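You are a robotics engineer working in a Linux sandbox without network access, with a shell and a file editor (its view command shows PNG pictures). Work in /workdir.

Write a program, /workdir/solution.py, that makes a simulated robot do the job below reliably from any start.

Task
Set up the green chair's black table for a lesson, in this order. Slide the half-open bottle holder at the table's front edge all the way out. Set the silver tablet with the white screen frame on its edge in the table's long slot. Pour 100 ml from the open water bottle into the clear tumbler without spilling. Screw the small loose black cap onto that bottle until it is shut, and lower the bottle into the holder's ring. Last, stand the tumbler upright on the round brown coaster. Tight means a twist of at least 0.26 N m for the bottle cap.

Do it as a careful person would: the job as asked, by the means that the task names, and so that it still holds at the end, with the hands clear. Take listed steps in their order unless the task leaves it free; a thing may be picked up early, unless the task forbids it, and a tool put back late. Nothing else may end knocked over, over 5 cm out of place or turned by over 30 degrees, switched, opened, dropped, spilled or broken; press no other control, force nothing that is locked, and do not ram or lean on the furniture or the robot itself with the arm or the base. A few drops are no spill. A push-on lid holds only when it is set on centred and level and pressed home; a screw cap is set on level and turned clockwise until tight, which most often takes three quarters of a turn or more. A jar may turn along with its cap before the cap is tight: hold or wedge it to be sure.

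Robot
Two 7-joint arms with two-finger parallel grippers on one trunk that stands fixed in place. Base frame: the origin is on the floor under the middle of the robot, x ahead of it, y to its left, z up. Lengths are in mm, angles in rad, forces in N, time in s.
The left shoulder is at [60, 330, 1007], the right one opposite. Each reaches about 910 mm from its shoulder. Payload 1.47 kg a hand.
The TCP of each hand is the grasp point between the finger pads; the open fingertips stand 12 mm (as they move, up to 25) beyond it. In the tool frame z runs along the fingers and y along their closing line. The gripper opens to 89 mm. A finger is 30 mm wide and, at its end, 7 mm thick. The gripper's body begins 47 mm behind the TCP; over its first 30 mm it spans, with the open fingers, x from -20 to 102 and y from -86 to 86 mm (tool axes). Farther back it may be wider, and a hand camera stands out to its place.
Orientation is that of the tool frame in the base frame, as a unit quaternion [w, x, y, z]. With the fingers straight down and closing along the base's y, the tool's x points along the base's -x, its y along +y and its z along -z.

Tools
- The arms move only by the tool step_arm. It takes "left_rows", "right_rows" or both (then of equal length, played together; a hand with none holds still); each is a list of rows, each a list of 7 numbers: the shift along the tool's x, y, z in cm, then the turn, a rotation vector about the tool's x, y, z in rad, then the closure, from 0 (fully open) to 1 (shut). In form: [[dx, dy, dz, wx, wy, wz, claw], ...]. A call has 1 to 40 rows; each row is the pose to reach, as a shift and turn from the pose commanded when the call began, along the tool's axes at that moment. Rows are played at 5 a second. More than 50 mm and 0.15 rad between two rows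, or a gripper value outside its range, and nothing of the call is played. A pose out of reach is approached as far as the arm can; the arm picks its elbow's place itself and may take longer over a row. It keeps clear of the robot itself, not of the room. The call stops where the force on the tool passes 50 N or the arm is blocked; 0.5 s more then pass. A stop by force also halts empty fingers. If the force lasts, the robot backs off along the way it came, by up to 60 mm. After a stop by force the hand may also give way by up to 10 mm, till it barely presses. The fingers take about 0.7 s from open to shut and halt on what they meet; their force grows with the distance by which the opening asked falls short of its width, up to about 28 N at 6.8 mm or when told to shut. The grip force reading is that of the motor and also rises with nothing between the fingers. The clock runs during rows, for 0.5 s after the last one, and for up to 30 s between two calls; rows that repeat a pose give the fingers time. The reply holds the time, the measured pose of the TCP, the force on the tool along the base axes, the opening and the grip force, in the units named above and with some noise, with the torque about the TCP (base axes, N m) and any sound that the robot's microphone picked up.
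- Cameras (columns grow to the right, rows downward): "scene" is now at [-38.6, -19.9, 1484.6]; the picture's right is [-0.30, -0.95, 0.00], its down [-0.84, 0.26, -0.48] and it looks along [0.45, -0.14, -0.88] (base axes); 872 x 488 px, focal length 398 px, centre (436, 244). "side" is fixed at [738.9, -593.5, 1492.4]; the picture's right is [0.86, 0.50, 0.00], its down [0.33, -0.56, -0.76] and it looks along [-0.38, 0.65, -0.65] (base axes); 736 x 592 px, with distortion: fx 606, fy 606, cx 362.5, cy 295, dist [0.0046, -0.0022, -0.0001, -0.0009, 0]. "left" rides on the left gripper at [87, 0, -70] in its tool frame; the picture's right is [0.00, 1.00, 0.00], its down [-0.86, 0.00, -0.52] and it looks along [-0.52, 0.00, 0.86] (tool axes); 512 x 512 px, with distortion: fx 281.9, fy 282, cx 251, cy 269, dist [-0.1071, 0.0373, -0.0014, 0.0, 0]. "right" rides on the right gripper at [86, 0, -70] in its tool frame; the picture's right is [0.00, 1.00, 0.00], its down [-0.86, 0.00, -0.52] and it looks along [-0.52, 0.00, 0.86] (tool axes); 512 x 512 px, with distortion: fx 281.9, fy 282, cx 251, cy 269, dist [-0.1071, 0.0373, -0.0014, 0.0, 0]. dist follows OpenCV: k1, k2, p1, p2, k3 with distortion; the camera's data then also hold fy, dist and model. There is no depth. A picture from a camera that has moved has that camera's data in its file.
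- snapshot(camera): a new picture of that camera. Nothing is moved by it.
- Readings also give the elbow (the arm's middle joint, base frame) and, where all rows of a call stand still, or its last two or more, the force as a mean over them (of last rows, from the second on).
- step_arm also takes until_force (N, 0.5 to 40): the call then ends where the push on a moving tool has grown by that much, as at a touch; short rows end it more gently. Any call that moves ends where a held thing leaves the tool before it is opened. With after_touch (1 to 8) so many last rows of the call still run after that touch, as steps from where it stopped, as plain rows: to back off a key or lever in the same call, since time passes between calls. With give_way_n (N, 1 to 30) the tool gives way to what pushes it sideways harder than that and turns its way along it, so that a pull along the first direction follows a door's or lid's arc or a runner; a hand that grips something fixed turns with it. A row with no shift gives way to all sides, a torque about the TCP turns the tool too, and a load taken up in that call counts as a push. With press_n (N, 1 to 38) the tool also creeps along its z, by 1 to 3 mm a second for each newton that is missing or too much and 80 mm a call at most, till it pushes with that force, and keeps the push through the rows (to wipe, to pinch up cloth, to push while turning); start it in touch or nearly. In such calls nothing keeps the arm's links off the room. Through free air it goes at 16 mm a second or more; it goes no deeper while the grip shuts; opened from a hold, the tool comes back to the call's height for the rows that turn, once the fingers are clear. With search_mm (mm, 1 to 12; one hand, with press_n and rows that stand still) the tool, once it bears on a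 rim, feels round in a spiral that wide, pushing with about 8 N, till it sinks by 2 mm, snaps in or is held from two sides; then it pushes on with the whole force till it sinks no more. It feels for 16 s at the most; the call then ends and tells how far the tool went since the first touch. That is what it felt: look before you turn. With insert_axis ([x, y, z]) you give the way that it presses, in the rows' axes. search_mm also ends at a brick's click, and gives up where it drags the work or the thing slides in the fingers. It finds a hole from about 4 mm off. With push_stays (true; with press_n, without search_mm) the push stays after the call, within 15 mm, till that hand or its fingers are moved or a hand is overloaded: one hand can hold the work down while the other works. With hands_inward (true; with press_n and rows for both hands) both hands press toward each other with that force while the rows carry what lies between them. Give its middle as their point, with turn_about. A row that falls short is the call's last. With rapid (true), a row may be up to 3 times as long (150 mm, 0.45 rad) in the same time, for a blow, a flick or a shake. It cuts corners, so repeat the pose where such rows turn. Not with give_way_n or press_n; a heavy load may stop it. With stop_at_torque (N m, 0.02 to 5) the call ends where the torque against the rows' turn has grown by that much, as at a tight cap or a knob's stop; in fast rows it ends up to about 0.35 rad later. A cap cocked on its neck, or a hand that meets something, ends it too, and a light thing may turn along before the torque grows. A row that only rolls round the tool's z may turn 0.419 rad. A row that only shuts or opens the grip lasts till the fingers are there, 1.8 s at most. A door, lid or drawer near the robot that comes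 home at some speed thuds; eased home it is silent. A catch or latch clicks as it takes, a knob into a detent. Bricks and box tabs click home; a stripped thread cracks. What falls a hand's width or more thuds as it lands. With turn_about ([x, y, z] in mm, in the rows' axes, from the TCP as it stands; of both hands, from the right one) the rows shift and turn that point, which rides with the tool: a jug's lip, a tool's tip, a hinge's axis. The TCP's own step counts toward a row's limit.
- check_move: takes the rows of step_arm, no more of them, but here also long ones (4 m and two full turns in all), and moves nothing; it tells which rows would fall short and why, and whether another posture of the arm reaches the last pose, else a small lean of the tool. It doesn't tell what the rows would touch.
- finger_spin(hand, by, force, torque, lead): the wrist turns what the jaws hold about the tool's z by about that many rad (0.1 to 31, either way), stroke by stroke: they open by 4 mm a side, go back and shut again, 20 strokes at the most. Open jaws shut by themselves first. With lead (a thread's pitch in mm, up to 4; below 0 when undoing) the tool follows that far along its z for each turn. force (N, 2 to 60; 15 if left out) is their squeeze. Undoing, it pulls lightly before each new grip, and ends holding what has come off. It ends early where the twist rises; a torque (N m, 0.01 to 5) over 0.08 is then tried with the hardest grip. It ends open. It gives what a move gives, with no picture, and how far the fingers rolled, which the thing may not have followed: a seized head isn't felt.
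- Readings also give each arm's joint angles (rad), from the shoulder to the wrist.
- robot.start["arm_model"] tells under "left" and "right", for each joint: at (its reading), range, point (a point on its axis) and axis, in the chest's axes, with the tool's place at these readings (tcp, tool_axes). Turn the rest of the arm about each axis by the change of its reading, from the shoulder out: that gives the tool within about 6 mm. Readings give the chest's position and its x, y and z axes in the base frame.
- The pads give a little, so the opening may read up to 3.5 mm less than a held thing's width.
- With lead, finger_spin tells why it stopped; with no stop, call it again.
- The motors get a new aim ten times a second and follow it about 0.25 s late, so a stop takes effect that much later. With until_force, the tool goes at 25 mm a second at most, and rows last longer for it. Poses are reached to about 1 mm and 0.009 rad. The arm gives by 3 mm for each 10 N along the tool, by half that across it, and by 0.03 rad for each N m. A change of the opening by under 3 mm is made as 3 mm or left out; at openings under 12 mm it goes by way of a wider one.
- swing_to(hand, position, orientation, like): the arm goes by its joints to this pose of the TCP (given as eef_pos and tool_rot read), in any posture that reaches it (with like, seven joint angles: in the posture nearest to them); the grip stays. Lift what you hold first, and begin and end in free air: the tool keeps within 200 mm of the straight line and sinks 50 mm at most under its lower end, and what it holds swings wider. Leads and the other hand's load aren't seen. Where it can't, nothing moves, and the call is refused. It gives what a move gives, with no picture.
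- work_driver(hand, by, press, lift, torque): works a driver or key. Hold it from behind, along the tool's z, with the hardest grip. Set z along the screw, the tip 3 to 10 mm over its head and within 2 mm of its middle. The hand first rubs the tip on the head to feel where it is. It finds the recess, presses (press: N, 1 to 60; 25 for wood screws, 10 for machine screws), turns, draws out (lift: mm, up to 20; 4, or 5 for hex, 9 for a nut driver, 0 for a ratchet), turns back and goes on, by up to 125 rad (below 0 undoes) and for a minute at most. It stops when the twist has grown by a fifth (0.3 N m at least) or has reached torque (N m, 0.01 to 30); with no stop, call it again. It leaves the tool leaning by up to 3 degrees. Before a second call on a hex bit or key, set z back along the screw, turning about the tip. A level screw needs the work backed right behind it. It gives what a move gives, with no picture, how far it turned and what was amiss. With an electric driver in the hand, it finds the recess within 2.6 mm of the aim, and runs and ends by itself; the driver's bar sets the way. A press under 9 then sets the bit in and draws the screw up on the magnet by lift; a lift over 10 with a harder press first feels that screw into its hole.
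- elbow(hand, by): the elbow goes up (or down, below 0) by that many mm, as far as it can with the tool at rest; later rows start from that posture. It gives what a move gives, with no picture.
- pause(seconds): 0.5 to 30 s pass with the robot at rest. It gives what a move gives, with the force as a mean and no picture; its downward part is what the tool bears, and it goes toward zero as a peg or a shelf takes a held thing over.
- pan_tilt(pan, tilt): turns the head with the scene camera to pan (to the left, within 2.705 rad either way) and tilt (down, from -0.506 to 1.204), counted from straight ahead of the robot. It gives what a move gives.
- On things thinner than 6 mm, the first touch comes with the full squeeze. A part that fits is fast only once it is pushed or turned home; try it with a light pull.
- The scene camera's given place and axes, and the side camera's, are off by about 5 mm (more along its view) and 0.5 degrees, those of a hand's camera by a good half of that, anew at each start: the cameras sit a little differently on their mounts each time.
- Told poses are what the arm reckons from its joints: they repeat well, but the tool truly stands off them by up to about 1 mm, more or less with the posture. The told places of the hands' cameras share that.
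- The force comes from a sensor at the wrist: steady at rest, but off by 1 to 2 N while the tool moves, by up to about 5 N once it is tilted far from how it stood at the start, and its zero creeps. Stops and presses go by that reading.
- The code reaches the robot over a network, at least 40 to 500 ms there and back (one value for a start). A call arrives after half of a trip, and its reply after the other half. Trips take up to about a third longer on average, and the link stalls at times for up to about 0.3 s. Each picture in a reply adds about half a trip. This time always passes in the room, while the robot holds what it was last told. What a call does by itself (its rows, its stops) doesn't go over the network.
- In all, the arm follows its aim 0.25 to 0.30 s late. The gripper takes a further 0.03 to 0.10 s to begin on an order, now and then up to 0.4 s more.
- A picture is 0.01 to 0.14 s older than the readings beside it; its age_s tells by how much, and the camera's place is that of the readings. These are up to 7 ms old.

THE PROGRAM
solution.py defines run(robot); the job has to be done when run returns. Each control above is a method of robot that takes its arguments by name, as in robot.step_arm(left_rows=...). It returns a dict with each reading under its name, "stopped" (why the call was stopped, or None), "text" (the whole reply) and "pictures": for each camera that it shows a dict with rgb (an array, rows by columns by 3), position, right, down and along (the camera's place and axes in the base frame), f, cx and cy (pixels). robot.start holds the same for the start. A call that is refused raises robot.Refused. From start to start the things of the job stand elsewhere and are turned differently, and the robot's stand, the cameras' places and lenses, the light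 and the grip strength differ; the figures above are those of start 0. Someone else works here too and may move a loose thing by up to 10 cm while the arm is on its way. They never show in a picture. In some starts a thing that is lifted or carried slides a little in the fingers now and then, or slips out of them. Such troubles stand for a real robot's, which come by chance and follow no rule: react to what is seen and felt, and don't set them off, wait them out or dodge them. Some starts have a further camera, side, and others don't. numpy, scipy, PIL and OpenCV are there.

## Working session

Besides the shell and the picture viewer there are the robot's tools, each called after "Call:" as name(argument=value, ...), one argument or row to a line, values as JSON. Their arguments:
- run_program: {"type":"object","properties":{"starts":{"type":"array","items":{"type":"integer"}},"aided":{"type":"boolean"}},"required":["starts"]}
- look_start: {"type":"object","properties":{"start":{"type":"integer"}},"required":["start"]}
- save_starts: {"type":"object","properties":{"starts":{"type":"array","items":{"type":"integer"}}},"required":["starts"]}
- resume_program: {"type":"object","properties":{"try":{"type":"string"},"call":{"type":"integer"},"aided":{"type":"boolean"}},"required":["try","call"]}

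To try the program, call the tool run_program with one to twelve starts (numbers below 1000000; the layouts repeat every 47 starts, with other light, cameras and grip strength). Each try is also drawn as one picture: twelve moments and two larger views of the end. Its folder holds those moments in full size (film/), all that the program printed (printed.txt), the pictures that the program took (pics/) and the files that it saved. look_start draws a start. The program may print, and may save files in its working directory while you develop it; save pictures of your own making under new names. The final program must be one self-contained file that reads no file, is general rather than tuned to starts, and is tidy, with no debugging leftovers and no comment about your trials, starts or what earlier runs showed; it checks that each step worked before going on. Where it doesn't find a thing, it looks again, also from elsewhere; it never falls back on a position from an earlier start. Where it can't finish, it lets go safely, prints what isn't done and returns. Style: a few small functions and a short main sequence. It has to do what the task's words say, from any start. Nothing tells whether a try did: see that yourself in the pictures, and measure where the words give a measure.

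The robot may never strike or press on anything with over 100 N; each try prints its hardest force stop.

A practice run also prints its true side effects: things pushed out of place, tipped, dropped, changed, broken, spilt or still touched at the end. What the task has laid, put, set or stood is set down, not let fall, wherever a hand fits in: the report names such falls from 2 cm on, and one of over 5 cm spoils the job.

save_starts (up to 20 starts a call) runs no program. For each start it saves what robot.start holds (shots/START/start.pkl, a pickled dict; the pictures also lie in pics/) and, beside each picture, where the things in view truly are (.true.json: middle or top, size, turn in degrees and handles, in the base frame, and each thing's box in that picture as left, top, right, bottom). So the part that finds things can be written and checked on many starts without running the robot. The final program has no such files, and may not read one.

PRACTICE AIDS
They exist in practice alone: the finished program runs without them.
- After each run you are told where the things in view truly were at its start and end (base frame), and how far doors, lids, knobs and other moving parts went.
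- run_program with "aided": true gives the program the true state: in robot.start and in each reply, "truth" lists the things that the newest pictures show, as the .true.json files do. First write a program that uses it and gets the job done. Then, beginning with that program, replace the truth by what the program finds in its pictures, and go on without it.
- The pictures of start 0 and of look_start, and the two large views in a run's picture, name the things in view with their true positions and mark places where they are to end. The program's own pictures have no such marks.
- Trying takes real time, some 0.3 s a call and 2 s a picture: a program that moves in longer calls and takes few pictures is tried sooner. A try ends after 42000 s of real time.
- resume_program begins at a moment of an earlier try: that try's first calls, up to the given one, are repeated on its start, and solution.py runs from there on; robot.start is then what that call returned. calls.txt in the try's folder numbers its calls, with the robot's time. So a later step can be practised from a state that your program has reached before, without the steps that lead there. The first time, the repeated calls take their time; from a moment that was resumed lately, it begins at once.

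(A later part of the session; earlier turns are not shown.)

```bash
cd /workdir; ls; cat runs/036*/probe.txt | head -80; wc -l src/*.py
```

```text
__pycache__
build.py
dev_tail.py
devlib.py
dry.py
dry1.py
dump.py
dv.py
ed.py
exp
jumps.py
last.sh
lib0.py
pics
prog.py
runs
see.py
sheet.py
shots
solution.py
src
src_bak_ctx4
start0
t1.py
t2.py
t3.py
t4.py
t5.py
t6.py
t7.py
t8.py
tm.py
v
vt.py
wp.py
cap [ 0.2 -0.  18.1] z778 tilt0 yaw-90.0 > [ 0.3  0.2 18.8] z975 tilt0 yaw-90.0
cap [ 0.  -0.3 18.3] z778 tilt0 yaw-90.0 > [ 0.5  0.2 16.7] z977 tilt0 yaw-93.0
cap [ 0.4 -0.5 18.8] z778 tilt0 yaw-92.0 > [ 0.3  0.3 19.3] z975 tilt0 yaw-92.0
cap [ 0.3 -0.4 17.9] z778 tilt0 yaw-92.0 > [-0.5 -0.3 18.8] z976 tilt0 yaw-92.0
cap [ 0.2  0.3 18.3] z778 tilt0 yaw-92.0 > [ 0.2 -0.2 19.1] z975 tilt0 yaw-92.0
tablet [  7.4   0.3 107.8] z776 tilt91 yaw-180.0 > [  7.1   2.3 107.4] z798 tilt89 yaw-180.0 > [  7.5   1.6 108. ] z864 tilt90 yaw-132.0 > [  7.9   1.3 108.1] z864 tilt90 yaw-68.0
tablet [  7.5  -0.  108.6] z776 tilt91 yaw-180.0 > [  7.2   2.5 109.1] z797 tilt89 yaw-180.0 > [  7.9   1.9 108.4] z865 tilt90 yaw91.0 > [  7.7   2.2 108.7] z864 tilt90 yaw11.0
tablet [  7.9   0.  108.6] z776 tilt91 yaw180.0 > [  7.5   1.7 108.6] z798 tilt89 yaw180.0 > [  7.6   2.1 109.2] z864 tilt90 yaw56.0 > [  7.1   2.3 108.8] z864 tilt90 yaw51.0
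tablet [  8.    0.1 104.1] z776 tilt91 yaw-179.0 > [  7.3   2.2 103.9] z797 tilt89 yaw-179.0 > [  7.9   2.3 103.5] z865 tilt91 yaw96.0 > [  7.9   2.5 103.4] z865 tilt91 yaw94.0
cap [-0.2 -0.  18.6] z777 tilt0 yaw-90.0 > [-0.4 -0.1 17.8] z976 tilt0 yaw-90.0
cap [ 0.   0.2 18.1] z778 tilt0 yaw-90.0 > [ 0.  -0.1 18.5] z975 tilt0 yaw-90.0
cap [-1.  -0.  18.5] z778 tilt0 yaw-90.0 > [-1.   0.1 18.7] z975 tilt0 yaw-90.0
cap [ 0.2  0.  18.4] z778 tilt0 yaw-91.0 > [-0.2  0.5 15.1] z979 tilt0 yaw-93.0
cap [-0.1 -0.1 17.6] z778 tilt0 yaw-93.0 > [-0.3 -0.5 17.7] z977 tilt0 yaw-93.0
tablet [ 6.8  0.7 84.8] z775 tilt90 yaw-179.0 > [ 6.2  2.4 84.4] z798 tilt89 yaw-179.0 > [-0.6  1.9 85.1] z857 tilt85 yaw-90.0 > [-1.   2.1 84.8] z857 tilt85 yaw-90.0
tablet [ 6.9  1.2 85.5] z775 tilt91 yaw-174.0 > [ 7.1  1.4 85.4] z798 tilt89 yaw-174.0 > [ 7.4  2.  85.6] z866 tilt90 yaw48.0 > [ 1.1  1.9 85.5] z860 tilt86 yaw-87.0
tablet [ 5.4  1.3 85.1] z775 tilt91 yaw-169.0 > [ 5.6  1.9 84.9] z798 tilt89 yaw-169.0 > [ 5.6  2.  84.9] z864 tilt90 yaw116.0 > [ 5.1  2.4 84.6] z863 tilt90 yaw121.0
tablet [ 4.8  1.  85. ] z775 tilt91 yaw-169.0 > [ 4.9  1.8 85.4] z798 tilt89 yaw-169.0 > [ 4.6  1.8 84.8] z863 tilt89 yaw-86.0 > [ 5.1  1.6 85.5] z863 tilt89 yaw-86.0
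cap [ 0.1  0.6 18.5] z778 tilt0 yaw-90.0 > [-0.1  0.1 18.7] z975 tilt0 yaw-92.0
cap [ 0.1  0.5 18.2] z778 tilt0 yaw-93.0 > [ 0.3  0.6 15.7] z978 tilt0 yaw-94.0
cap [ 0.7  0.8 18.5] z778 tilt0 yaw-93.0 > [ 0.7  0.4 19.1] z974 tilt0 yaw-94.0
cap [ 0.2  0.  18.2] z778 tilt0 yaw-93.0 > [-0.1  0.4 18.4] z976 tilt0 yaw-93.0
cap [-0.8  0.1 17.7] z778 tilt0 yaw-93.0 > [ 0.6  0.5 18.6] z976 tilt0 yaw-93.0
tablet [ 5.9  1.  85. ] z775 tilt91 yaw-178.0 > [ 5.6  2.  85.6] z798 tilt89 yaw-178.0 > [ 5.4  2.6 85.2] z863 tilt91 yaw80.0 > [ 4.8  2.5 85.5] z863 tilt91 yaw79.0
tablet [ 5.3  1.  85.3] z775 tilt91 yaw-178.0 > [ 5.9  2.5 85.5] z797 tilt89 yaw-178.0 > [ 4.9  2.7 85.1] z863 tilt90 yaw-150.0 > [ 4.8  2.8 85.7] z863 tilt90 yaw-115.0
tablet [ 5.1  1.3 84.5] z775 tilt90 yaw-178.0 > [ 5.7  2.5 84.7] z798 tilt89 yaw-178.0 > [-1.9  2.9 85.4] z856 tilt86 yaw-87.0 > [-1.6  2.1 85.5] z856 tilt86 yaw-87.0
tablet [ 5.9  1.2 85.5] z775 tilt90 yaw-175.0 > [ 5.8  2.1 86.3] z798 tilt89 yaw-175.0 > [ 5.4  2.1 86.4] z864 tilt90 yaw71.0 > [ 4.6  2.2 86.3] z863 tilt90 yaw73.0
cap [ 0.1 -0.3 17.9] z778 tilt0 yaw-90.0 > [-0.3  0.6 17.8] z976 tilt0 yaw-90.0
cap [ 0.   0.5 18.5] z778 tilt0 yaw-90.0 > [-0.4  0.6 18.6] z975 tilt0 yaw-89.0
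cap [-0.7  0.  18.5] z778 tilt0 yaw-89.0 > [-1.   0.3 19.2] z975 tilt0 yaw-87.0
cap [-0.2 -0.  19.2] z777 tilt0 yaw-87.0 > [-0.5 -0.1 18.5] z975 tilt0 yaw-87.0
cap [ 0.2 -0.3 18.4] z778 tilt0 yaw-87.0 > [ 0.4  0.4 18.4] z976 tilt0 yaw-86.0
tablet [ 6.2  0.7 85.4] z775 tilt90 yaw-179.0 > [ 5.9  1.7 85.1] z797 tilt89 yaw-179.0 > [ 0.7  2.5 86.6] z859 tilt89 yaw-108.0 > [ 1.2  2.7 86.8] z859 tilt89 yaw-89.0
tablet [ 6.   0.8 85.3] z775 tilt90 yaw-177.0 > [ 6.8  2.4 85.5] z797 tilt89 yaw-177.0 > [ 6.3  2.1 85.3] z864 tilt90 yaw-71.0 > [ 6.2  2.4 85.7] z864 tilt90 yaw-71.0
tablet [ 5.3  0.8 86.3] z775 tilt90 yaw-177.0 > [ 5.5  2.3 86.9] z798 tilt89 yaw-177.0 > [-0.5  2.6 87.3] z858 tilt85 yaw-90.0 > [-1.1  2.1 86.8] z857 tilt85 yaw-90.0
tablet [ 6.6  1.  85.3] z775 tilt91 yaw-173.0 > [ 6.   2.3 85.1] z797 tilt89 yaw-173.0 > [ 6.   2.3 85.1] z864 tilt91 yaw112.0 > [ 6.1  2.4 85.2] z864 tilt91 yaw103.0
cap [ 0.2  0.3 18.6] z778 tilt0 yaw-90.0 > [ 0.6 -0.  19.2] z975 tilt0 yaw-90.0
cap [ 0.1  0.1 18.8] z778 tilt0 yaw-90.0 > [ 0.5  0.1 19.2] z975 tilt0 yaw-90.0
cap [-1.1  0.4 18.3] z778 tilt0 yaw-88.0 > [-0.8  0.8 18.5] z975 tilt0 yaw-88.0
cap [ 0.1  0.8 17.8] z778 tilt0 yaw-88.0 > [ 0.1  0.5 18.6] z976 tilt0 yaw-88.0
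cap [ 0.7  0.3 18.3] z778 tilt0 yaw-88.0 > [ 0.4  0.9 19. ] z975 tilt0 yaw-88.0
tablet [  6.2   0.6 107.9] z777 tilt91 yaw180.0 > [  7.2   2.1 107.9] z797 tilt89 yaw180.0 > [  7.2   1.8 107.3] z865 tilt90 yaw89.0 > [  6.7   2.1 108. ] z864 tilt90 yaw94.0
tablet [  7.3   0.  107.4] z777 tilt91 yaw-180.0 > [  8.    2.1 108.2] z798 tilt89 yaw-180.0 > [  1.6   1.5 108. ] z859 tilt86 yaw-89.0 > [  1.7   1.5 108.3] z858 tilt86 yaw-89.0
tablet [  7.5   0.7 105.8] z775 tilt91 yaw-176.0 > [  7.4   2.3 105.8] z797 tilt89 yaw-177.0 > [  7.1   1.8 106.3] z864 tilt90 yaw-60.0 > [  2.6   2.2 106.4] z859 tilt86 yaw-86.0
tablet [ 6.3  0.8 85.7] z775 tilt91 yaw-179.0 > [ 6.6  2.5 85. ] z798 tilt90 yaw-179.0 > [ 6.3  2.2 85.1] z863 tilt90 yaw-106.0 > [ 6.4  1.6 85.4] z863 tilt89 yaw-88.0
  139 src/a_geometry.py
  139 src/b_vision.py
  198 src/c_arm.py
  177 src/d_scene.py
  492 src/e_steps.py
 1145 total
```

```bash
cd /workdir; cat src/e_steps.py
```

```text
# ---------------------------------------------------------------- the things and the holder

def survey(scene):
    """Finds the table, measures the cameras' mounts on its edges and the tablet's, and finds the loose things."""
    views, head_turns = scene.look('scene', 'left', 'right'), [(0, .95), (.6, .95), (-.6, .95), (0, .6)]
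    while not scene.recognise('table', views, np.array([420, 0]), 450, .45):
        require(head_turns, 'the table is not to be seen')
        pan, tilt = head_turns.pop(0)
        scene.robot.pan_tilt(pan=pan, tilt=tilt)
        views = scene.look('scene')
    scene.left.park()
    for stand, azimuth in (((50, -110), 160), ((130, -10), 80), ((190, -120), 0)):
        scene.overlook(scene.right, stand, (140, -60), azimuth)
        views += scene.look('right')
    scene.find('tablet', views)
    tour = scene.tour()
    views += tour + scene.look('scene')
    places, scene.mounts = refine(views, {name: scene.places[name] for name in ('table', 'tablet')}, scene.mounts)
    scene.places = {name: place[:3] for name, place in places.items()}
    for view in views:
        view.correct(scene.mounts[view.camera])
    for name in ('bottle', 'tumbler', 'cap'):
        scene.find(name, tour)
    scene.find('coaster', [view for view in views if view.camera != 'left'])


def ring_position(scene):
    """How far out the holder's ring is, as x in the table's frame, seen from the right hand."""
    views = scene.look('right')
    scene.track_table(views)
    require(scene.recognise('ring', views, scene.on_table(RING_OUT + 25, RING_Y), 45, .2), 'the ring is not to be seen')
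    return scene.in_table(scene.places['ring'])[0]


def slide_holder_out(scene):
    """Hooks the shut fingers into the ring and draws the holder to its stop."""
    arm, axes = scene.right, scene.hand_axes(90, 90)
    scene.left.park()
    arm.travel([(scene.on_table(x, RING_Y, -2), axes) for x in (RING_OUT + 20, RING_OUT - 30)])
    arm.grip(0)
    arm.move(scene.on_table(RING_OUT + 20, RING_Y, 190))
    arm.move(scene.on_table(ring_position(scene) - 17, RING_Y, 40))
    require(not arm.feel(-42 * UP, 6, 25), 'the fingers missed the ring')
    arm.move(scene.on_table(RING_OUT - 20, RING_Y, -2), speed=30)
    stopped = arm.feel(scene.on_table(RING_OUT - 36, RING_Y, -2) - arm.position, 4.5, 10)
    arm.move(arm.position + 8 * scene.heading(0), speed=30)
    arm.move(spot(arm.position, TOP + 190))
    require(ring_position(scene) < RING_OUT + (5 if stopped else 2), 'the holder is not all the way out')
    arm.park()


# ---------------------------------------------------------------- the tablet

def steady_table(scene):
    """Presses the left hand's fingers on a free spot, as the chair swivels under the least sideways push."""
    arm, options = scene.left, []
    for x, y, azimuth in itertools.product((30, 90), (270, 310, 220), (-140, 80, -90, 170)):
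        poses = [(scene.on_table(x, y, TIPS + height), scene.hand_axes(azimuth, 90)) for height in (120, 60, 0)]
        options.append((scene.clearance(cloud(poses, hand_points(0))), poses))
    poses, = scene.choose(arm, options)
    arm.travel(poses)
    arm.grip(0)
    arm.move(poses[-1][0] + 15 * UP)
    require(arm.feel(-25 * UP, 3), 'the left hand did not meet the table')
    arm.follow([arm.pose] * 4, press_n=8, push_stays=True)


def tablet_end(scene, side):
    """The middle of the lying tablet's left (1) or right (-1) end, in the table's frame."""
    tablet = scene.places['tablet']
    return scene.in_table(spot(tablet, 0) + side * TABLET_LENGTH / 2 * heading(tablet[2] + 90))


def push_tablet(scene, distance):
    """Pushes the tablet to the right by its end: with spread fingers, or, where that is barred, a short way off centre."""
    arm, options, (x, y, _) = scene.right, [], tablet_end(scene, 1)
    skew = np.sin(np.radians(scene.places['tablet'][2] - scene.places['table'][2]))
    stances = (70, 0), (30, 0), (20, -20), (20, 20), (20, -35), (20, 35), (10, -48)
    for (opening, aside), lean in itertools.product(stances, (0, 14, 26, 36)):
        behind = 19.5 - lean / 4 + skew * aside + abs(skew) * opening / 2
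        poses = [(scene.on_table(x + aside, y + behind, TIPS + height), scene.hand_axes(-90, 90 + lean))
                 for height in (170, 80, 20, 0)]
        options.append((scene.clearance(cloud(poses, hand_points(opening))), poses, opening, aside))
    poses, opening, aside = scene.choose(arm, options, 10)
    arm.travel(poses)
    arm.grip(opening)
    scene.approach(arm, 'tablet', poses[:-1], ['right', 'scene'])
    require(arm.feel(-35 * UP, 3) and arm.position[2] < TOP + TIPS + 8, 'the fingers did not reach the table')
    distance, way = min(distance, 25) if aside else distance, scene.heading(-90)
    arm.move(arm.position + 2.5 * UP, speed=30)
    arm.move(arm.position + (distance + 4) * way, speed=25)
    arm.way_out = 20 * UP - 6 * way
    arm.withdraw()
    scene.places['tablet'] = scene.places['tablet'] + distance * way


def overhang_tablet(scene):
    """Slides the tablet's end out over the table's right edge: only a little if it would drag the coaster along."""
    for pushes in range(6):
        scene.overlook(scene.right, (90, -110), (140, -100), 0)
        views = scene.look('right', 'scene')
        scene.track_table(views)
        if not scene.confirm('tablet', views):
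            scene.find('tablet', views)
        scene.recognise('coaster', views, scene.places['coaster'], 60, .35)
        x, y, _ = scene.in_table(scene.places['coaster']) - scene.in_table(scene.places['tablet'])
        on_coaster = abs(x) < TABLET_WIDTH / 2 + 54 and abs(y) < TABLET_LENGTH / 2 + 50
        distance = tablet_end(scene, -1)[1] - RIGHT_EDGE + (31 if on_coaster else 66)
        if distance < 4 + 2 * pushes * (not on_coaster):
            scene.left.withdraw()
            return
        if scene.left.position[2] > TOP + 50:
            steady_table(scene)
        push_tablet(scene, distance)
    raise Failure('the tablet does not slide')


def check_tablet_stands(scene, y):
    """Finds the upper edge of the tablet, which may lean either way in the slot."""
    views, fits = scene.look('left', 'scene'), []
    for lean in np.radians(np.arange(-36, 37, 4)):
        edge = TABLET_WIDTH * np.sin(lean), y, TABLET_WIDTH * np.cos(lean) - SLOT_DEPTH
        shapes = [outline(5, TABLET_LENGTH / 2, 1, TOP + edge[2])]
        fits.append((search(views, shapes, scene.on_table(*edge), 8, 1.5, [scene.places['table'][2]])[1], edge))
    require(max(fits)[0] > .5, 'the tablet is not seen standing')
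    scene.tablet_edge = max(fits)[1]


def stand_tablet(scene):
    """Pinches the tablet's free end and stands it in the slot on the long edge that has no buttons."""
    overhang_tablet(scene)
    arm, options, middle = scene.right, [], -45
    scene.locate('tablet')
    tablet = scene.places['tablet']
    along = heading(tablet[2] + 90)
    inset = TABLET_LENGTH / 2 - min(21, RIGHT_EDGE - tablet_end(scene, -1)[1] - TIPS - 6)
    for slant in (8, 4, 0):
        poses = [(spot(tablet, TOP + 5) - (inset + back) * along, hand_axes(tablet[2] + 90 + slant, 0, 90))
                 for back in (70, 45, 0)]
        poses.append((scene.on_table(0, middle - inset, TABLET_WIDTH / 2 + 25), scene.hand_axes(90, slant)))
        options.append((100, poses))
    poses, = scene.choose(arm, options)
    arm.travel(poses)
    arm.grip(44)
    scene.approach(arm, 'tablet', poses[:-1], ['left', 'scene'])
    arm.take('tablet', scene.places['tablet'], (4, 12))
    above, upright = poses[-1]
    arm.move(arm.position + 25 * UP, speed=40)
    arm.check_hold()
    arm.move(spot(arm.position, above[2]), upright, speed=110)
    arm.check_hold()
    scene.track_table(scene.look('left', 'scene'))
    arm.move(above, speed=70)
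    arm.lower_into(scene.on_table(0, middle - inset, TABLET_WIDTH / 2 - SLOT_DEPTH), upright, SLOT_DEPTH,
                   [x * scene.heading(0) for x in (0, 3, -3, 6, -6)], 6)
    arm.release(16)
    arm.grip(89)
    arm.way_out = 70 * scene.heading(-90)
    arm.withdraw()
    check_tablet_stands(scene, middle)


# ---------------------------------------------------------------- the water

def tilted(tumbler, upright, direction, angle):
    """The pose that tips the bottle towards the direction, with its lip over the tumbler once water may run."""
    sine, cosine, neck = np.sin(np.radians(angle)), np.cos(np.radians(angle)), BOTTLE_HEIGHT - GRIP_HEIGHT
    back = max(104, neck * sine + MOUTH_RADIUS * cosine + 14)
    lip = TOP + TUMBLER_HEIGHT + np.interp(angle, [60, 70, 80, 90], [36, 22, 14, 12])
    z = max(TOP + 94, lip - neck * cosine + MOUTH_RADIUS * sine)
    return spot(tumbler, z) - back * heading(direction), turn(angle * heading(direction + 90)) @ upright


def take_tumbler(scene, target):
    """Takes the tumbler from the side, or where there is no room for that by its rim, and carries it over the target."""
    arm, options = scene.right, []
    scene.left.park()
    for (pitch, height), swivel, azimuth in itertools.product(((8, 58), (25, 73), (45, 76), (65, 76), (85, 76)), (0, -30, 30),
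                                                              (60, 45, 80, 30, 100, 15, 0, -20)):
        axes = scene.hand_axes(azimuth, pitch)
        poses = [(spot(scene.places['tumbler'], TOP + height) - back * axes[:, 2], axes) for back in (120, 60, 1)]
        end = poses[-1][0] + spot(target - scene.places['tumbler'], 24), scene.hand_axes(azimuth + swivel, pitch)
        ending = [(end[0] - back * end[1][:, 2] - 24 * UP, end[1]) for back in (0, 70)]
        gap = scene.clearance(cloud(poses + ending, hand_points(89)), ['tumbler', 'coaster'])
        options.append((gap, poses + between(poses[-1], end, (.3, .6)) + ending, end))
    poses, end = scene.choose(arm, options, 15)
    arm.travel(poses)
    arm.grip(89)
    scene.approach(arm, 'tumbler', poses[:3], ['right'])
    arm.take('tumbler', scene.places['tumbler'], (70, 83))
    arm.lift(24)
    scene.carry(arm, *end)


def set_tumbler_down(scene):
    arm = scene.right
    require(arm.feel(-36 * UP, 3, 10), 'the tumbler met no ground')
    arm.check_hold()
    arm.release()
    scene.places['tumbler'], arm.way_out = spot(arm.position, 0), -70 * arm.axes[:, 2]
    arm.park()


def make_room(scene):
    """Moves the tumbler to a roomy spot if it stands near the tablet or a hand has found no room."""
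    def room(place):
        knuckles = scene.places['bottle'] - 45 * scene.heading(90)
        return min(scene.in_table(place)[0] - 225, 815 - apart(place, scene.right.pivots[1]), apart(place, knuckles) - 128,
                   apart(place, scene.places['cap']) - 85, apart(place, scene.places['coaster']) - 95)

    if scene.cramped or scene.in_table(scene.places['tumbler'])[0] < 225:
        scene.cramped = False
        scene.locate('tumbler')
        take_tumbler(scene, max((scene.on_table(x, y) for x in range(260, 321, 15) for y in range(30, 281, 10)), key=room))
        set_tumbler_down(scene)
        scene.locate('bottle', 'tumbler')


def lift_bottle(scene):
    """Grips the bottle from the side, along the roomiest way, and lifts it off the table."""
    arm, options = scene.right, []
    scene.locate('bottle')
    make_room(scene)
    for azimuth in (90, 80, 100, 70, 110, 75, 65, 60, 120, 130):
        axes = scene.hand_axes(azimuth, 8)
        poses = [(spot(scene.places['bottle'], TOP + GRIP_HEIGHT) - back * axes[:, 2], axes) for back in (95, 45, 0)]
        options.append((scene.clearance(cloud([*poses, (poses[0][0] + 60 * UP, axes)], hand_points(79)), ['bottle']), poses))
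    poses, = scene.choose(arm, options)
    arm.travel(poses)
    arm.grip(79)
    scene.approach(arm, 'bottle', poses, ['left'])
    arm.take('bottle', scene.places['bottle'], (BOTTLE_SQUEEZE + 1.5, 72), BOTTLE_SQUEEZE)
    arm.lift(30)


def plan_pour(scene):
    """The right hand's upright axes and the direction to tip in, with the points that hand and bottle sweep."""
    arm, tumbler, options = scene.right, scene.places['tumbler'], []
    hand, bottle = hand_points(arm.width), arm.bulk
    for azimuth, aside in [*itertools.product((80, 65, 95, 50), (0, -45, -65)), (80, -90), (95, -90), (110, -90)]:
        direction = scene.places['table'][2] + azimuth + aside
        poses = [tilted(tumbler, scene.hand_axes(azimuth, 8), direction, angle) for angle in (0, 25, 50, 75, 100)]
        gap = min(scene.clearance(cloud(poses, hand), ['bottle']), scene.clearance(cloud(poses, bottle), ['bottle', 'tumbler']) + 14)
        options.append((gap, poses, direction))
    poses, direction = scene.choose(arm, options)
    return poses[0][1], direction, cloud(poses, np.vstack([hand, bottle]))


def watch_tumbler(scene, swept):
    """Brings the left camera close to the tumbler, looking down at its near wall past the bottle."""
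    arm, tumbler, options = scene.left, scene.places['tumbler'], []
    hand, swept = hand_points(89), KDTree(swept)
    for azimuth in (-80, -65, -95, -50, -110, -35, -125, -20, -140, 0):
        poses = [(spot(tumbler, TOP + 78) - 120 * scene.heading(azimuth), scene.hand_axes(azimuth, 8))]
        options.append((min(swept.query(cloud(poses, hand))[0].min() - 20, scene.clearance(cloud(poses, hand), ['bottle'])), poses))
    poses, = scene.choose(arm, options)
    arm.travel(poses)
    arm.move(*poses[0])


def tumbler_wall(scene):
    """How the tumbler's wall looks now. Until water runs, this also makes sure that the tumbler is in its place."""
    views, tumbler = scene.look('left'), scene.places['tumbler']
    if not scene.poured:
        seen, score = search(views, SHAPES['tumbler'], tumbler, 24, 1)
        require(score > .25 and apart(seen, tumbler) < 16, 'the tumbler is no longer where it was')
    return near_wall(views[0], tumbler)


def settled_level(scene, least, most):
    """The ml in the tumbler, once two readings in a row agree, or None if no level is clear within the bounds."""
    last = None
    for _ in range(6):
        seen = water_in(tumbler_wall(scene) - scene.dry_wall, least, most)
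        if seen and last and abs(seen - last) < 2.5 or not seen and last == seen:
            break
        last = seen
        scene.robot.pause(seconds=1)
    return seen


def meter_out(scene, tip):
    """Tips the bottle until water shows, then pours ever smaller doses, reading the level after each."""
    angle, dose, least, most = scene.tilt, 0., scene.poured - 10, scene.poured + 35
    tip(np.linspace(0, angle, 14))
    if not scene.poured:
        scene.dry_wall = tumbler_wall(scene)
    while PORTION - scene.poured > max(2.5, .17 * dose):
        require(angle < 112, 'the bottle ran dry')
        if scene.poured:
            step = np.clip((.8 * (PORTION - scene.poured) - .3 * dose) / YIELD, .1, 2)
            tip([angle - 2.5] + [angle + step] * 16 + [angle + step - 2.5] + [angle + step - 5] * 13)
            most = max(most, scene.poured) + 1.6 * YIELD * step + 15
            seen = settled_level(scene, least, most)
        else:
            step, most = np.interp(angle, [50, 75], [4, 2]), 35
            tip([angle + step] * 3)
            seen = water_in(tumbler_wall(scene) - scene.dry_wall, 0, 0)
        if seen is None:  # there is water but no clear level, so the dose is reckoned from the tilt
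            dose = YIELD * (step if scene.poured else 1)
        else:
            dose, least, most = seen - scene.poured, seen - 10, seen
        scene.poured, scene.tilt, angle = scene.poured + dose, max(scene.tilt, angle - 6), angle + step
    print(f'The tumbler holds about {scene.poured:.0f} ml.')


def pour(scene):
    """Pours the portion, and ends with the bottle upright in the right hand."""
    arm = scene.right
    scene.locate('tumbler')
    lift_bottle(scene)
    scene.locate('tumbler')
    scene.left.park()
    upright, direction, swept = plan_pour(scene)
    scene.carry(arm, *tilted(scene.places['tumbler'], upright, direction, 0))
    watch_tumbler(scene, swept)
    arm.check_aloft()

    def tip(angles):
        stopped = arm.follow([tilted(scene.places['tumbler'], upright, direction, angle) for angle in angles])
        arm.check_hold()
        require(not stopped, 'the bottle met something')

    try:
        meter_out(scene, tip)
    finally:
        tip(np.r_[np.arange(np.linalg.norm(turn_of(upright.T @ arm.axes)) - 4, 0, -5), 0])
    scene.left.withdraw()


# ---------------------------------------------------------------- the cap, the ring and the coaster

def set_bottle_down(scene):
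    """Stands the bottle where the left hand has room both for it and for the cap, lets it settle and holds it again."""
    arm, options = scene.right, []
    points = np.vstack([hand_points(89), arm.bulk])
    for x, y, azimuth in itertools.product((150, 120, 180, 210, 100), (70, 30, 110, -10, -50, 150), (85, 100, 70, 115)):
        position, axes = scene.on_table(x, y, GRIP_HEIGHT), scene.hand_axes(azimuth, 8)
        gap = scene.clearance(cloud([(position - back * axes[:, 2], axes) for back in (0, 85, 170)], points), ['bottle'])
        if apart(position, scene.left.pivots[1]) < 620:
            options.append((min(gap, apart(position, scene.places['cap']) - 125), [(position, axes)]))
    ((position, axes),), = scene.choose(arm, options)
    scene.carry(arm, position + 26 * UP, axes)
    require(arm.feel(-38 * UP, 2.5, 10), 'the bottle did not meet the table')
    scene.places['bottle'], arm.way_out = spot(arm.position, 0), -170 * axes[:, 2]
    arm.release(76)
    arm.take('bottle', scene.places['bottle'], (BOTTLE_SQUEEZE + 1.5, 72), BOTTLE_SQUEEZE)


def take_cap(scene):
    """Grips the cap; where there is room, from two sides in turn, which centres it between the fingers."""
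    arm, options = scene.left, []
    scene.locate('cap')
    for sweep, azimuth in itertools.product((90, 0), sorted(range(-165, 31, 15), key=lambda azimuth: abs(azimuth + 60))):
        poses = [(spot(scene.places['cap'], TOP + height), scene.hand_axes(azimuth, 90)) for height in (130, 70, CAP_GRIP)]
        turned = between(poses[-1], (poses[-1][0], scene.hand_axes(azimuth + sweep, 90)))
        options.append((scene.clearance(cloud(poses + turned, hand_points(50)), ['cap']), poses + turned[-1:], sweep))
    poses, sweep = scene.choose(arm, options, 10)
    arm.travel(poses)
    arm.grip(50)
    scene.approach(arm, 'cap', poses[:-1], ['left'])
    if sweep:
        arm.grip(0)
        arm.grip(50)
        arm.move(arm.position, poses[-1][1], speed=180)
    arm.take('cap', scene.places['cap'], (28, 35))


def find_neck(scene):
    """Measures the neck from two opposite sides with the left camera, so that the camera's own errors cancel."""
    arm, views = scene.left, []
    scene.locate('bottle')
    for azimuth in (-120, 60):
        pose = spot(scene.places['bottle'], TOP + 240), scene.hand_axes(azimuth, 90)
        arm.travel([pose])
        arm.move(*pose)
        views += scene.look('left')
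    require(scene.confirm('bottle', views), 'the neck is not to be seen')


def seat_cap(scene):
    """Lowers the cap until it rests on the neck and feels it into place."""
    arm, on_neck = scene.left, spot(scene.places['bottle'], TOP + BOTTLE_HEIGHT + CAP_GRIP)
    arm.move(spot(arm.position, on_neck[2] + 24))
    arm.check_hold()
    arm.move(on_neck + 24 * UP, scene.hand_axes(0, 90))
    arm.check_hold()
    arm.move(on_neck + 9 * UP, speed=30)
    arm.feel(-24 * UP, 3, 8)
    arm.follow([arm.pose] * 3, press_n=6, search_mm=4)
    arm.check_hold()


def tighten_cap(scene):
    """Turns the cap until it resists. Returns whether it did, and then lies as low as a shut cap does."""
    arm = scene.left
    for _ in range(3):
        stopped = arm.spin(14, force=20, torque=TWIST, lead=3)
        if stopped:
            break
    arm.move(spot(arm.position, TOP + SHUT_HEIGHT + TIPS + 12), speed=60)
    arm.grip(0)
    low = arm.feel(-22 * UP, 3, 8) and arm.position[2] < TOP + SHUT_HEIGHT + TIPS + 2.5
    arm.move(arm.position + 10 * UP, speed=40)
    return low and 'torque asked' in (stopped or '')


def screw_cap_on(scene):
    """Screws the cap tight while the right hand holds the bottle on the table. A cap that jams is taken off again."""
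    arm = scene.left
    if not scene.right.holds():
        lift_bottle(scene)
    set_bottle_down(scene)
    find_neck(scene)
    take_cap(scene)
    arm.way_out = np.zeros(3)
    seat_cap(scene)
    if not tighten_cap(scene):
        arm.grip(50)
        arm.move(spot(arm.position, TOP + BOTTLE_HEIGHT + CAP_GRIP - 10), speed=40)
        arm.spin(-14, force=30, lead=-3)
        arm.grip(0)
        arm.move(arm.position + 30 * UP, speed=30)
        raise Failure('the cap did not shut the bottle')
    arm.load = None
    del scene.places['cap']
    scene.places['shut bottle'] = scene.places.pop('bottle')


def stow_bottle(scene):
    """Carries the shut bottle by its cap and lowers it into the holder's ring."""
    arm, axes, height = scene.left, scene.hand_axes(0, 90), SHUT_HEIGHT + 4
    if scene.right.load is None:
        scene.locate('shut bottle')
        arm.travel([(spot(scene.places['shut bottle'], TOP + height), axes)])
        scene.approach(arm, 'shut bottle', [(spot(scene.places['shut bottle'], TOP + 240), axes)] * 2, ['left'])
    arm.grip(56)
    arm.move(spot(scene.places['shut bottle'], TOP + height), speed=40)
    arm.take('shut bottle', scene.places['shut bottle'], (28, 38))
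    scene.right.release()
    scene.right.withdraw()
    arm.lift(22)
    scene.carry(arm, scene.on_table(RING_OUT, RING_Y, height + 22), axes)
    scene.track_table(scene.look('left', 'scene'))
    arm.lower_into(scene.on_table(RING_OUT, RING_Y, height - RING_DEPTH), axes, RING_DEPTH,
                   [np.zeros(3)] + [4 * scene.heading(azimuth) for azimuth in (0, 180, 90, -90)], 2.5)
    arm.release(62)
    scene.places['shut bottle'] = spot(arm.position, 0)
    arm.withdraw()


def serve_tumbler(scene):
    """Stands the tumbler on the coaster."""
    arm = scene.right
    arm.park()
    scene.locate('tumbler', 'coaster')
    take_tumbler(scene, scene.places['coaster'])
    require(scene.confirm('coaster', scene.look('right', 'scene')), 'the coaster is no longer where it was')
    arm.move(spot(scene.places['coaster'], arm.position[2]), speed=30)
    set_tumbler_down(scene)
    views, rim = scene.watch('coaster'), [circle(38.7, TOP + TUMBLER_HEIGHT + 5)]
    scene.confirm('coaster', views)
    seen, score = search(views, rim, scene.places['coaster'], 20, 1)
    require(score > .2 and apart(seen, scene.places['coaster']) < 14, 'the tumbler is not on the coaster')
    scene.left.park()


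STEPS = [('find the things', survey), ('slide the holder out', slide_holder_out),
         ('stand the tablet in the slot', stand_tablet), ('pour the water', pour),
         ('screw the cap on', screw_cap_on), ('lower the bottle into the ring', stow_bottle),
         ('stand the tumbler on the coaster', serve_tumbler)]


def attempt(scene, title, step):
    """Tries a step a few times, clearing the hands after each miss."""
    for _ in range(4):
        try:
            step(scene)
            return True
        except Exception as trouble:
            print(f'Could not {title}: {trouble}.')
            scene.let_go()
    return False


def run(robot):
    scene = Scene(robot)
    for index, (title, step) in enumerate(STEPS):
        if not attempt(scene, title, step):
            print('Not done:', '; '.join(title for title, _ in STEPS[index:]))
            return
    print('The table is set up.')
```

```bash
cd /workdir; cat src/a_geometry.py src/b_vision.py
```

```text
"""Sets up the chair's table for a lesson: holder out, tablet in its slot, 100 ml poured, bottle shut and
stowed, tumbler on its coaster.

Lengths are in mm and angles in degrees. A place is (x, y, turn) in the base frame; a pose is (position, axes).
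The table's own frame lies in the middle of its slot, with x away from the robot and y along the slot.
"""
import itertools

import cv2
import numpy as np
from scipy.optimize import least_squares
from scipy.spatial import KDTree
from scipy.spatial.transform import Rotation

UP = np.array([0., 0., 1.])
TOP = 770.  # height of the table top
HIGH = TOP + 290  # an empty hand travels freely at this height
RIGHT_EDGE, SLOT_DEPTH = -209.4, 13
RING_Y, RING_OUT, RING_DEPTH = 250., -75., 60  # the holder's ring in the table's frame
TABLET_WIDTH, TABLET_LENGTH = 137.6, 212.8
BOTTLE_HEIGHT, SHUT_HEIGHT, MOUTH_RADIUS = 174, 178, 13
TUMBLER_HEIGHT = 92
WALL_HEIGHTS = np.arange(-10, 70, .25)  # the tumbler's inside
WALL_RADII = 31 + .06 * WALL_HEIGHTS
GRIP_HEIGHT, CAP_GRIP = 60, 26  # the TCP's height over the underside of the bottle and of the cap
BOTTLE_SQUEEZE = 59  # the opening to ask for on the bottle's thin wall, which a full grip would crack
TIPS = 24  # how far the shut fingertips stand beyond the TCP
PORTION = 100.  # ml
YIELD = 11.  # ml that a degree more of tilt lets out of the bottle
TWIST = .38  # N m


class Failure(Exception):
    """A step did not work out as it should."""


def require(condition, complaint):
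    if not condition:
        raise Failure(complaint)


# ---------------------------------------------------------------- geometry

def turn(vector):
    return cv2.Rodrigues(np.radians(np.asarray(vector, float)))[0]


def turn_of(axes):
    return np.degrees(Rotation.from_matrix(axes).as_rotvec())


def yaw(angle):
    return turn(UP * angle)


def heading(azimuth):
    return yaw(azimuth)[:, 0]


def spot(place, z):
    return np.array([place[0], place[1], z], float)


def apart(place, other):
    return np.hypot(place[0] - other[0], place[1] - other[1])


def hand_axes(azimuth, pitch, roll=0):
    """The fingers point along the azimuth, that far below level. At roll 0 the camera is on top."""
    return yaw(azimuth) @ turn([0, pitch, 0]) @ np.array([[0., 0, 1], [0, -1, 0], [1, 0, 0]]) @ yaw(roll)


def between(first, last, fractions=np.linspace(0, 1, 9)):
    swing = turn_of(first[1].T @ last[1])
    return [(first[0] + (last[0] - first[0]) * part, first[1] @ turn(swing * part)) for part in fractions]


def distance(first, last):
    """How far apart two poses are, with a degree of turn counted as 5.5 mm."""
    return max(np.linalg.norm(last[0] - first[0]), 5.5 * np.linalg.norm(turn_of(first[1].T @ last[1])))


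def cloud(poses, points):
    """Where points that ride with the tool are at all these poses."""
    return np.vstack([position + points @ axes.T for position, axes in poses])


def outline(half_x, half_y, corner, z, centre=(0, 0), spacing=3.):
    """Points and outward normals along a level rectangle with round corners."""
    angle = np.linspace(0, 2 * np.pi, 4 * int(corner / spacing * 1.6 + 1), endpoint=False)
    angle += angle[1] / 2
    inner = np.array([half_x, half_y]) - corner
    normals = [np.c_[np.cos(angle), np.sin(angle)]]
    points = [np.sign(normals[0]) * inner + corner * normals[0]]
    for normal in np.array([[1., 0], [-1, 0], [0, 1], [0, -1]]):
        length = abs(normal[::-1]) @ inner
        along = np.arange(spacing / 2 - length, length, spacing)[:, None] * normal[::-1]
        points.append(normal * [half_x, half_y] + along)
        normals.append(normal + 0 * along)
    points, normals = np.vstack(points) + centre, np.vstack(normals)
    return np.c_[points, np.full(len(points), z)], np.c_[normals, np.zeros(len(points))]


def circle(radius, z, spacing=1.):
    return outline(radius, radius, radius, z, spacing=spacing)


def placed(shape, place):
    """An outline at a place, which may go on with a rise and two tilts."""
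    rise, *tilts = place[3:] if len(place) > 3 else (0, 0, 0)
    axes = yaw(place[2]) @ turn([*tilts, 0])
    return (shape[0] - TOP * UP) @ axes.T + spot(place, TOP + rise), shape[1] @ axes.T


def hand_points(opening):
    """Points that fill the hand, in the tool frame: fingers, links, body, plug, camera and wrist."""
    half = opening / 2
    boxes = [((-15, 15), (half, half + 12), (-30, 20)), ((-15, 15), (half, half + 42), (-80, -45)),
             ((-24, 24), (0, 62), (-75, -47)), ((-30, 30), (0, 65), (-110, -75)), ((-37, 37), (0, 65), (-150, -110)),
             ((-55, -35), (0, 20), (-120, -82)), ((37, 112), (0, 22), (-98, -66)), ((-42, 42), (0, 42), (-290, -150))]
    points = np.array([point for box in boxes for point in itertools.product(*(np.linspace(*side, 4) for side in box))])
    return np.vstack([points, points * [1, -1, 1]])


SHAPES = {
    'table': [outline(202.1, 274.8, 28.4, TOP, (174.7, 65.4), 6), outline(7.3, 169, 3, TOP, spacing=4)],
    'tablet': [outline(61, 96.5, 1, TOP + 9.8), outline(TABLET_WIDTH / 2, TABLET_LENGTH / 2, 8, TOP + 9.8)],
    'ring': [circle(38, TOP - 8)],
    'bottle': [circle(17.3, TOP + 158), circle(14, TOP + 158), circle(MOUTH_RADIUS, TOP + 173)],
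    'shut bottle': [circle(16.2, TOP + SHUT_HEIGHT)],
    'tumbler': [circle(38.7, TOP + 91)],
    'cap': [circle(16.2, TOP + 15)],
    'coaster': [circle(50.7, TOP + 5.5)]}
BRIGHT_OUTSIDE = {'table': (1, 1), 'tablet': (1, -1)}  # for each outline, the side that is the brighter one
BULK = {'bottle': [(35, 115), (28, 135), (19, SHUT_HEIGHT)], 'tumbler': [(40, TUMBLER_HEIGHT)],
        'cap': [(17, 16)], 'coaster': [(51, 6)]}  # upright cylinders: radius, height
BULK['shut bottle'] = BULK['bottle']


# ---------------------------------------------------------------- vision

class View:
    """A picture, with its camera's place and focal length corrected by the errors of the mount."""

    def __init__(self, camera, picture, mount):
        self.camera, self.picture = camera, picture
        self.grey = cv2.GaussianBlur(picture['rgb'].astype(np.float32).mean(2), (0, 0), .7)
        self.correct(mount)

    def correct(self, mount):
        told = self.picture
        axes = np.c_[told['right'], told['down'], told['along']]
        self.position, self.axes = told['position'] + axes @ mount[:3], axes @ turn(mount[3:6])
        self.focal = np.array([told['f'], told.get('fy', told['f'])]) * (1 + mount[6] / 100)
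        self.bloom = mount[7]

    def project(self, points):
        local = (points - self.position) @ self.axes
        depth = np.maximum(local[..., 2], 1e-3)
        x, y = np.clip(local[..., 0] / depth, -2, 2), np.clip(local[..., 1] / depth, -2, 2)
        k1, k2, p1, p2, k3 = self.picture.get('dist', np.zeros(5))
        r2 = x * x + y * y
        gain = 1 + r2 * (k1 + r2 * (k2 + r2 * k3))
        bent = np.stack([x * gain + 2 * p1 * x * y + p2 * (r2 + 2 * x * x),
                         y * gain + 2 * p2 * x * y + p1 * (r2 + 2 * y * y)], -1)
        return bent * self.focal + [self.picture['cx'], self.picture['cy']]

    def read(self, pixels):
        return cv2.remap(self.grey, pixels.astype(np.float32), None, cv2.INTER_CUBIC, borderValue=np.nan)

    def edges(self, points, normals, sign, reach):
        """The strongest step in brightness across an outline near each of its points: found, where, which way."""
        pixels = self.project(points)
        along = self.project(points + np.cross(UP, normals)) - pixels
        across = np.c_[-along[:, 1], along[:, 0]] / (np.linalg.norm(along, axis=1)[:, None] + 1e-9)
        across *= np.sign(((self.project(points + normals) - pixels) * across).sum(1))[:, None]
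        offsets = np.arange(-reach - 1, reach + 1.01, .25)
        profile = self.read(pixels[:, None] + offsets[:, None] * across[:, None])
        step = np.nan_to_num(sign * (profile[:, 6:] - profile[:, :-6]))
        best = step.argmax(1)
        near = abs(np.arange(step.shape[1]) - best[:, None]) < 7
        weight = np.maximum(step - .6 * step.max(1, keepdims=True), 0) * near
        shift = weight @ offsets[3:-3] / (weight.sum(1) + 1e-9)
        found = (step.max(1) > 6) & (best > 0) & (best < step.shape[1] - 1) & ~np.isnan(profile).any(1)
        return found, pixels + shift[:, None] * across, across


def match(view, shape, centre, span, cell, turns):
    """How well the picture's edges run along a level outline, for each turn and each place on a grid."""
    size = int(np.linalg.norm(shape[0][:, :2], axis=1).max() / cell) + 3
    steps = int(span / cell)
    offsets = np.arange(-steps - size, steps + size + 1) * cell
    x, y = np.meshgrid(centre[0] + offsets, centre[1] + offsets, indexing='ij')
    flat = view.read(view.project(np.dstack([x, y, 0 * x + shape[0][0, 2]])))
    gx, gy = np.gradient(cv2.GaussianBlur(flat, (0, 0), .6))
    power = gx * gx + gy * gy
    if not np.isnan(power).all():
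        power += 3 * np.nanmedian(power) + .1
    fields = [np.nan_to_num(field / power) for field in (gx * gx - gy * gy, 2 * gx * gy)]
    scores = np.zeros((len(turns), 2 * steps + 1, 2 * steps + 1))
    for score, angle in zip(scores, turns):
        points, normals = placed(shape, (0, 0, angle))
        nx, ny = normals.T[:2]
        for field, weights in zip(fields, (nx * nx - ny * ny, 2 * nx * ny)):
            template = np.zeros((2 * size + 1, 2 * size + 1), np.float32)
            np.add.at(template, tuple(np.round(points[:, :2] / cell).astype(int).T + size), weights / len(weights))
            score += cv2.matchTemplate(field, template, cv2.TM_CCORR)
    return scores


def search(views, shapes, centre, span, cell, turns=(0,)):
    """The place at which the outlines fit the views best, and how well they fit there, from 0 to 1."""
    scores = np.mean([match(view, shape, centre, span, cell, turns) for view in views for shape in shapes], 0)
    which, *peak = np.unravel_index(scores.argmax(), scores.shape)
    plane = cv2.GaussianBlur(scores[which], (0, 0), 1)
    grid = np.indices(plane.shape)
    weight = np.maximum(plane - .8 * plane[tuple(peak)], 1e-9) * (np.hypot(grid[0] - peak[0], grid[1] - peak[1]) < 3.5)
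    middle = (grid * weight).sum((1, 2)) / weight.sum()
    return np.r_[centre[:2] + (middle - len(plane) // 2) * cell, turns[which]], scores.max()


def refine(views, places, mounts=()):
    """Moves the table or the tablet, and the cameras' mounts if given, until the outlines lie on the edges seen."""
    loose = {'table': [50, 50, 20, .01, .01, .01], 'tablet': [50, 50, 20, .5, .3, 1]}
    start = np.concatenate([np.r_[place[:3], 0, 0, 0] for place in places.values()] + [mounts[name] for name in mounts])
    spread = np.concatenate([loose[name] for name in places] + [[3, 3, 3, .3, .3, .3, .7, .3]] * len(mounts))

    def unpack(state):
        count = 6 * len(places)
        return dict(zip(places, state[:count].reshape(-1, 6))), dict(zip(mounts, state[count:].reshape(-1, 8)))

    def outlines(state):
        new_places, new_mounts = unpack(state)
        for view in views:
            if mounts:
                view.correct(new_mounts[view.camera])
            for name, place in new_places.items():
                for shape, sign in zip(SHAPES[name], BRIGHT_OUTSIDE[name]):
                    points, normals = placed(shape, place)
                    if shape is SHAPES['table'][0]:  # a side that faces the camera shows its lower edge
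                        points[((view.position - points) * normals).sum(1) > 0, 2] -= 16.6
                    yield view, points, normals, sign

    def errors(state):
        misses = np.concatenate([((view.project(points) - pixels) * across).sum(1)[found] + sign * view.bloom
                                 for (view, points, _, sign), (found, pixels, across) in zip(outlines(state), seen)])
        damped = np.sign(misses) * reach / 5 * np.sqrt(np.log1p((5 * misses / reach) ** 2))
        return np.r_[damped, .7 * (state - start) / spread]

    state = start
    for reach in (8, 4, 2, 1.5):
        seen = [view.edges(points, normals, sign, reach) for view, points, normals, sign in outlines(state)]
        state = least_squares(errors, state, x_scale='jac', max_nfev=5).x
    return unpack(state)


def near_wall(view, tumbler):
    """The brightness of the tumbler's inner wall on the camera's side, by height and by angle."""
    towards = view.position - spot(tumbler, 0)
    angles = np.arctan2(towards[1], towards[0]) + np.radians(np.linspace(-55, 55, 56))
    wall = np.dstack([tumbler[0] + np.outer(WALL_RADII, np.cos(angles)), tumbler[1] + np.outer(WALL_RADII, np.sin(angles)),
                      TOP + WALL_HEIGHTS[:, None] + 0 * angles])
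    return np.nan_to_num(view.read(view.project(wall)))


def water_in(gain, least, most):
    """The ml in the tumbler, from the band by which its wall has grown lighter; None if no level is clear within
    the bounds."""
    step, heights, radii = np.median(gain[8:] - gain[:-8], 1), WALL_HEIGHTS[4:-4], WALL_RADII[4:-4]
    floor = np.argmax(step * (heights < 18))
    if step[floor] < 4:
        return 0.
    volumes = np.cumsum(np.pi * radii ** 2 * np.gradient(heights) / 1000)
    volumes -= volumes[floor]
    drop = -step * (volumes > max(least, 18)) * (volumes < most)
    return volumes[drop.argmax()] if drop.max() > max(3, .22 * step[floor]) else None
```

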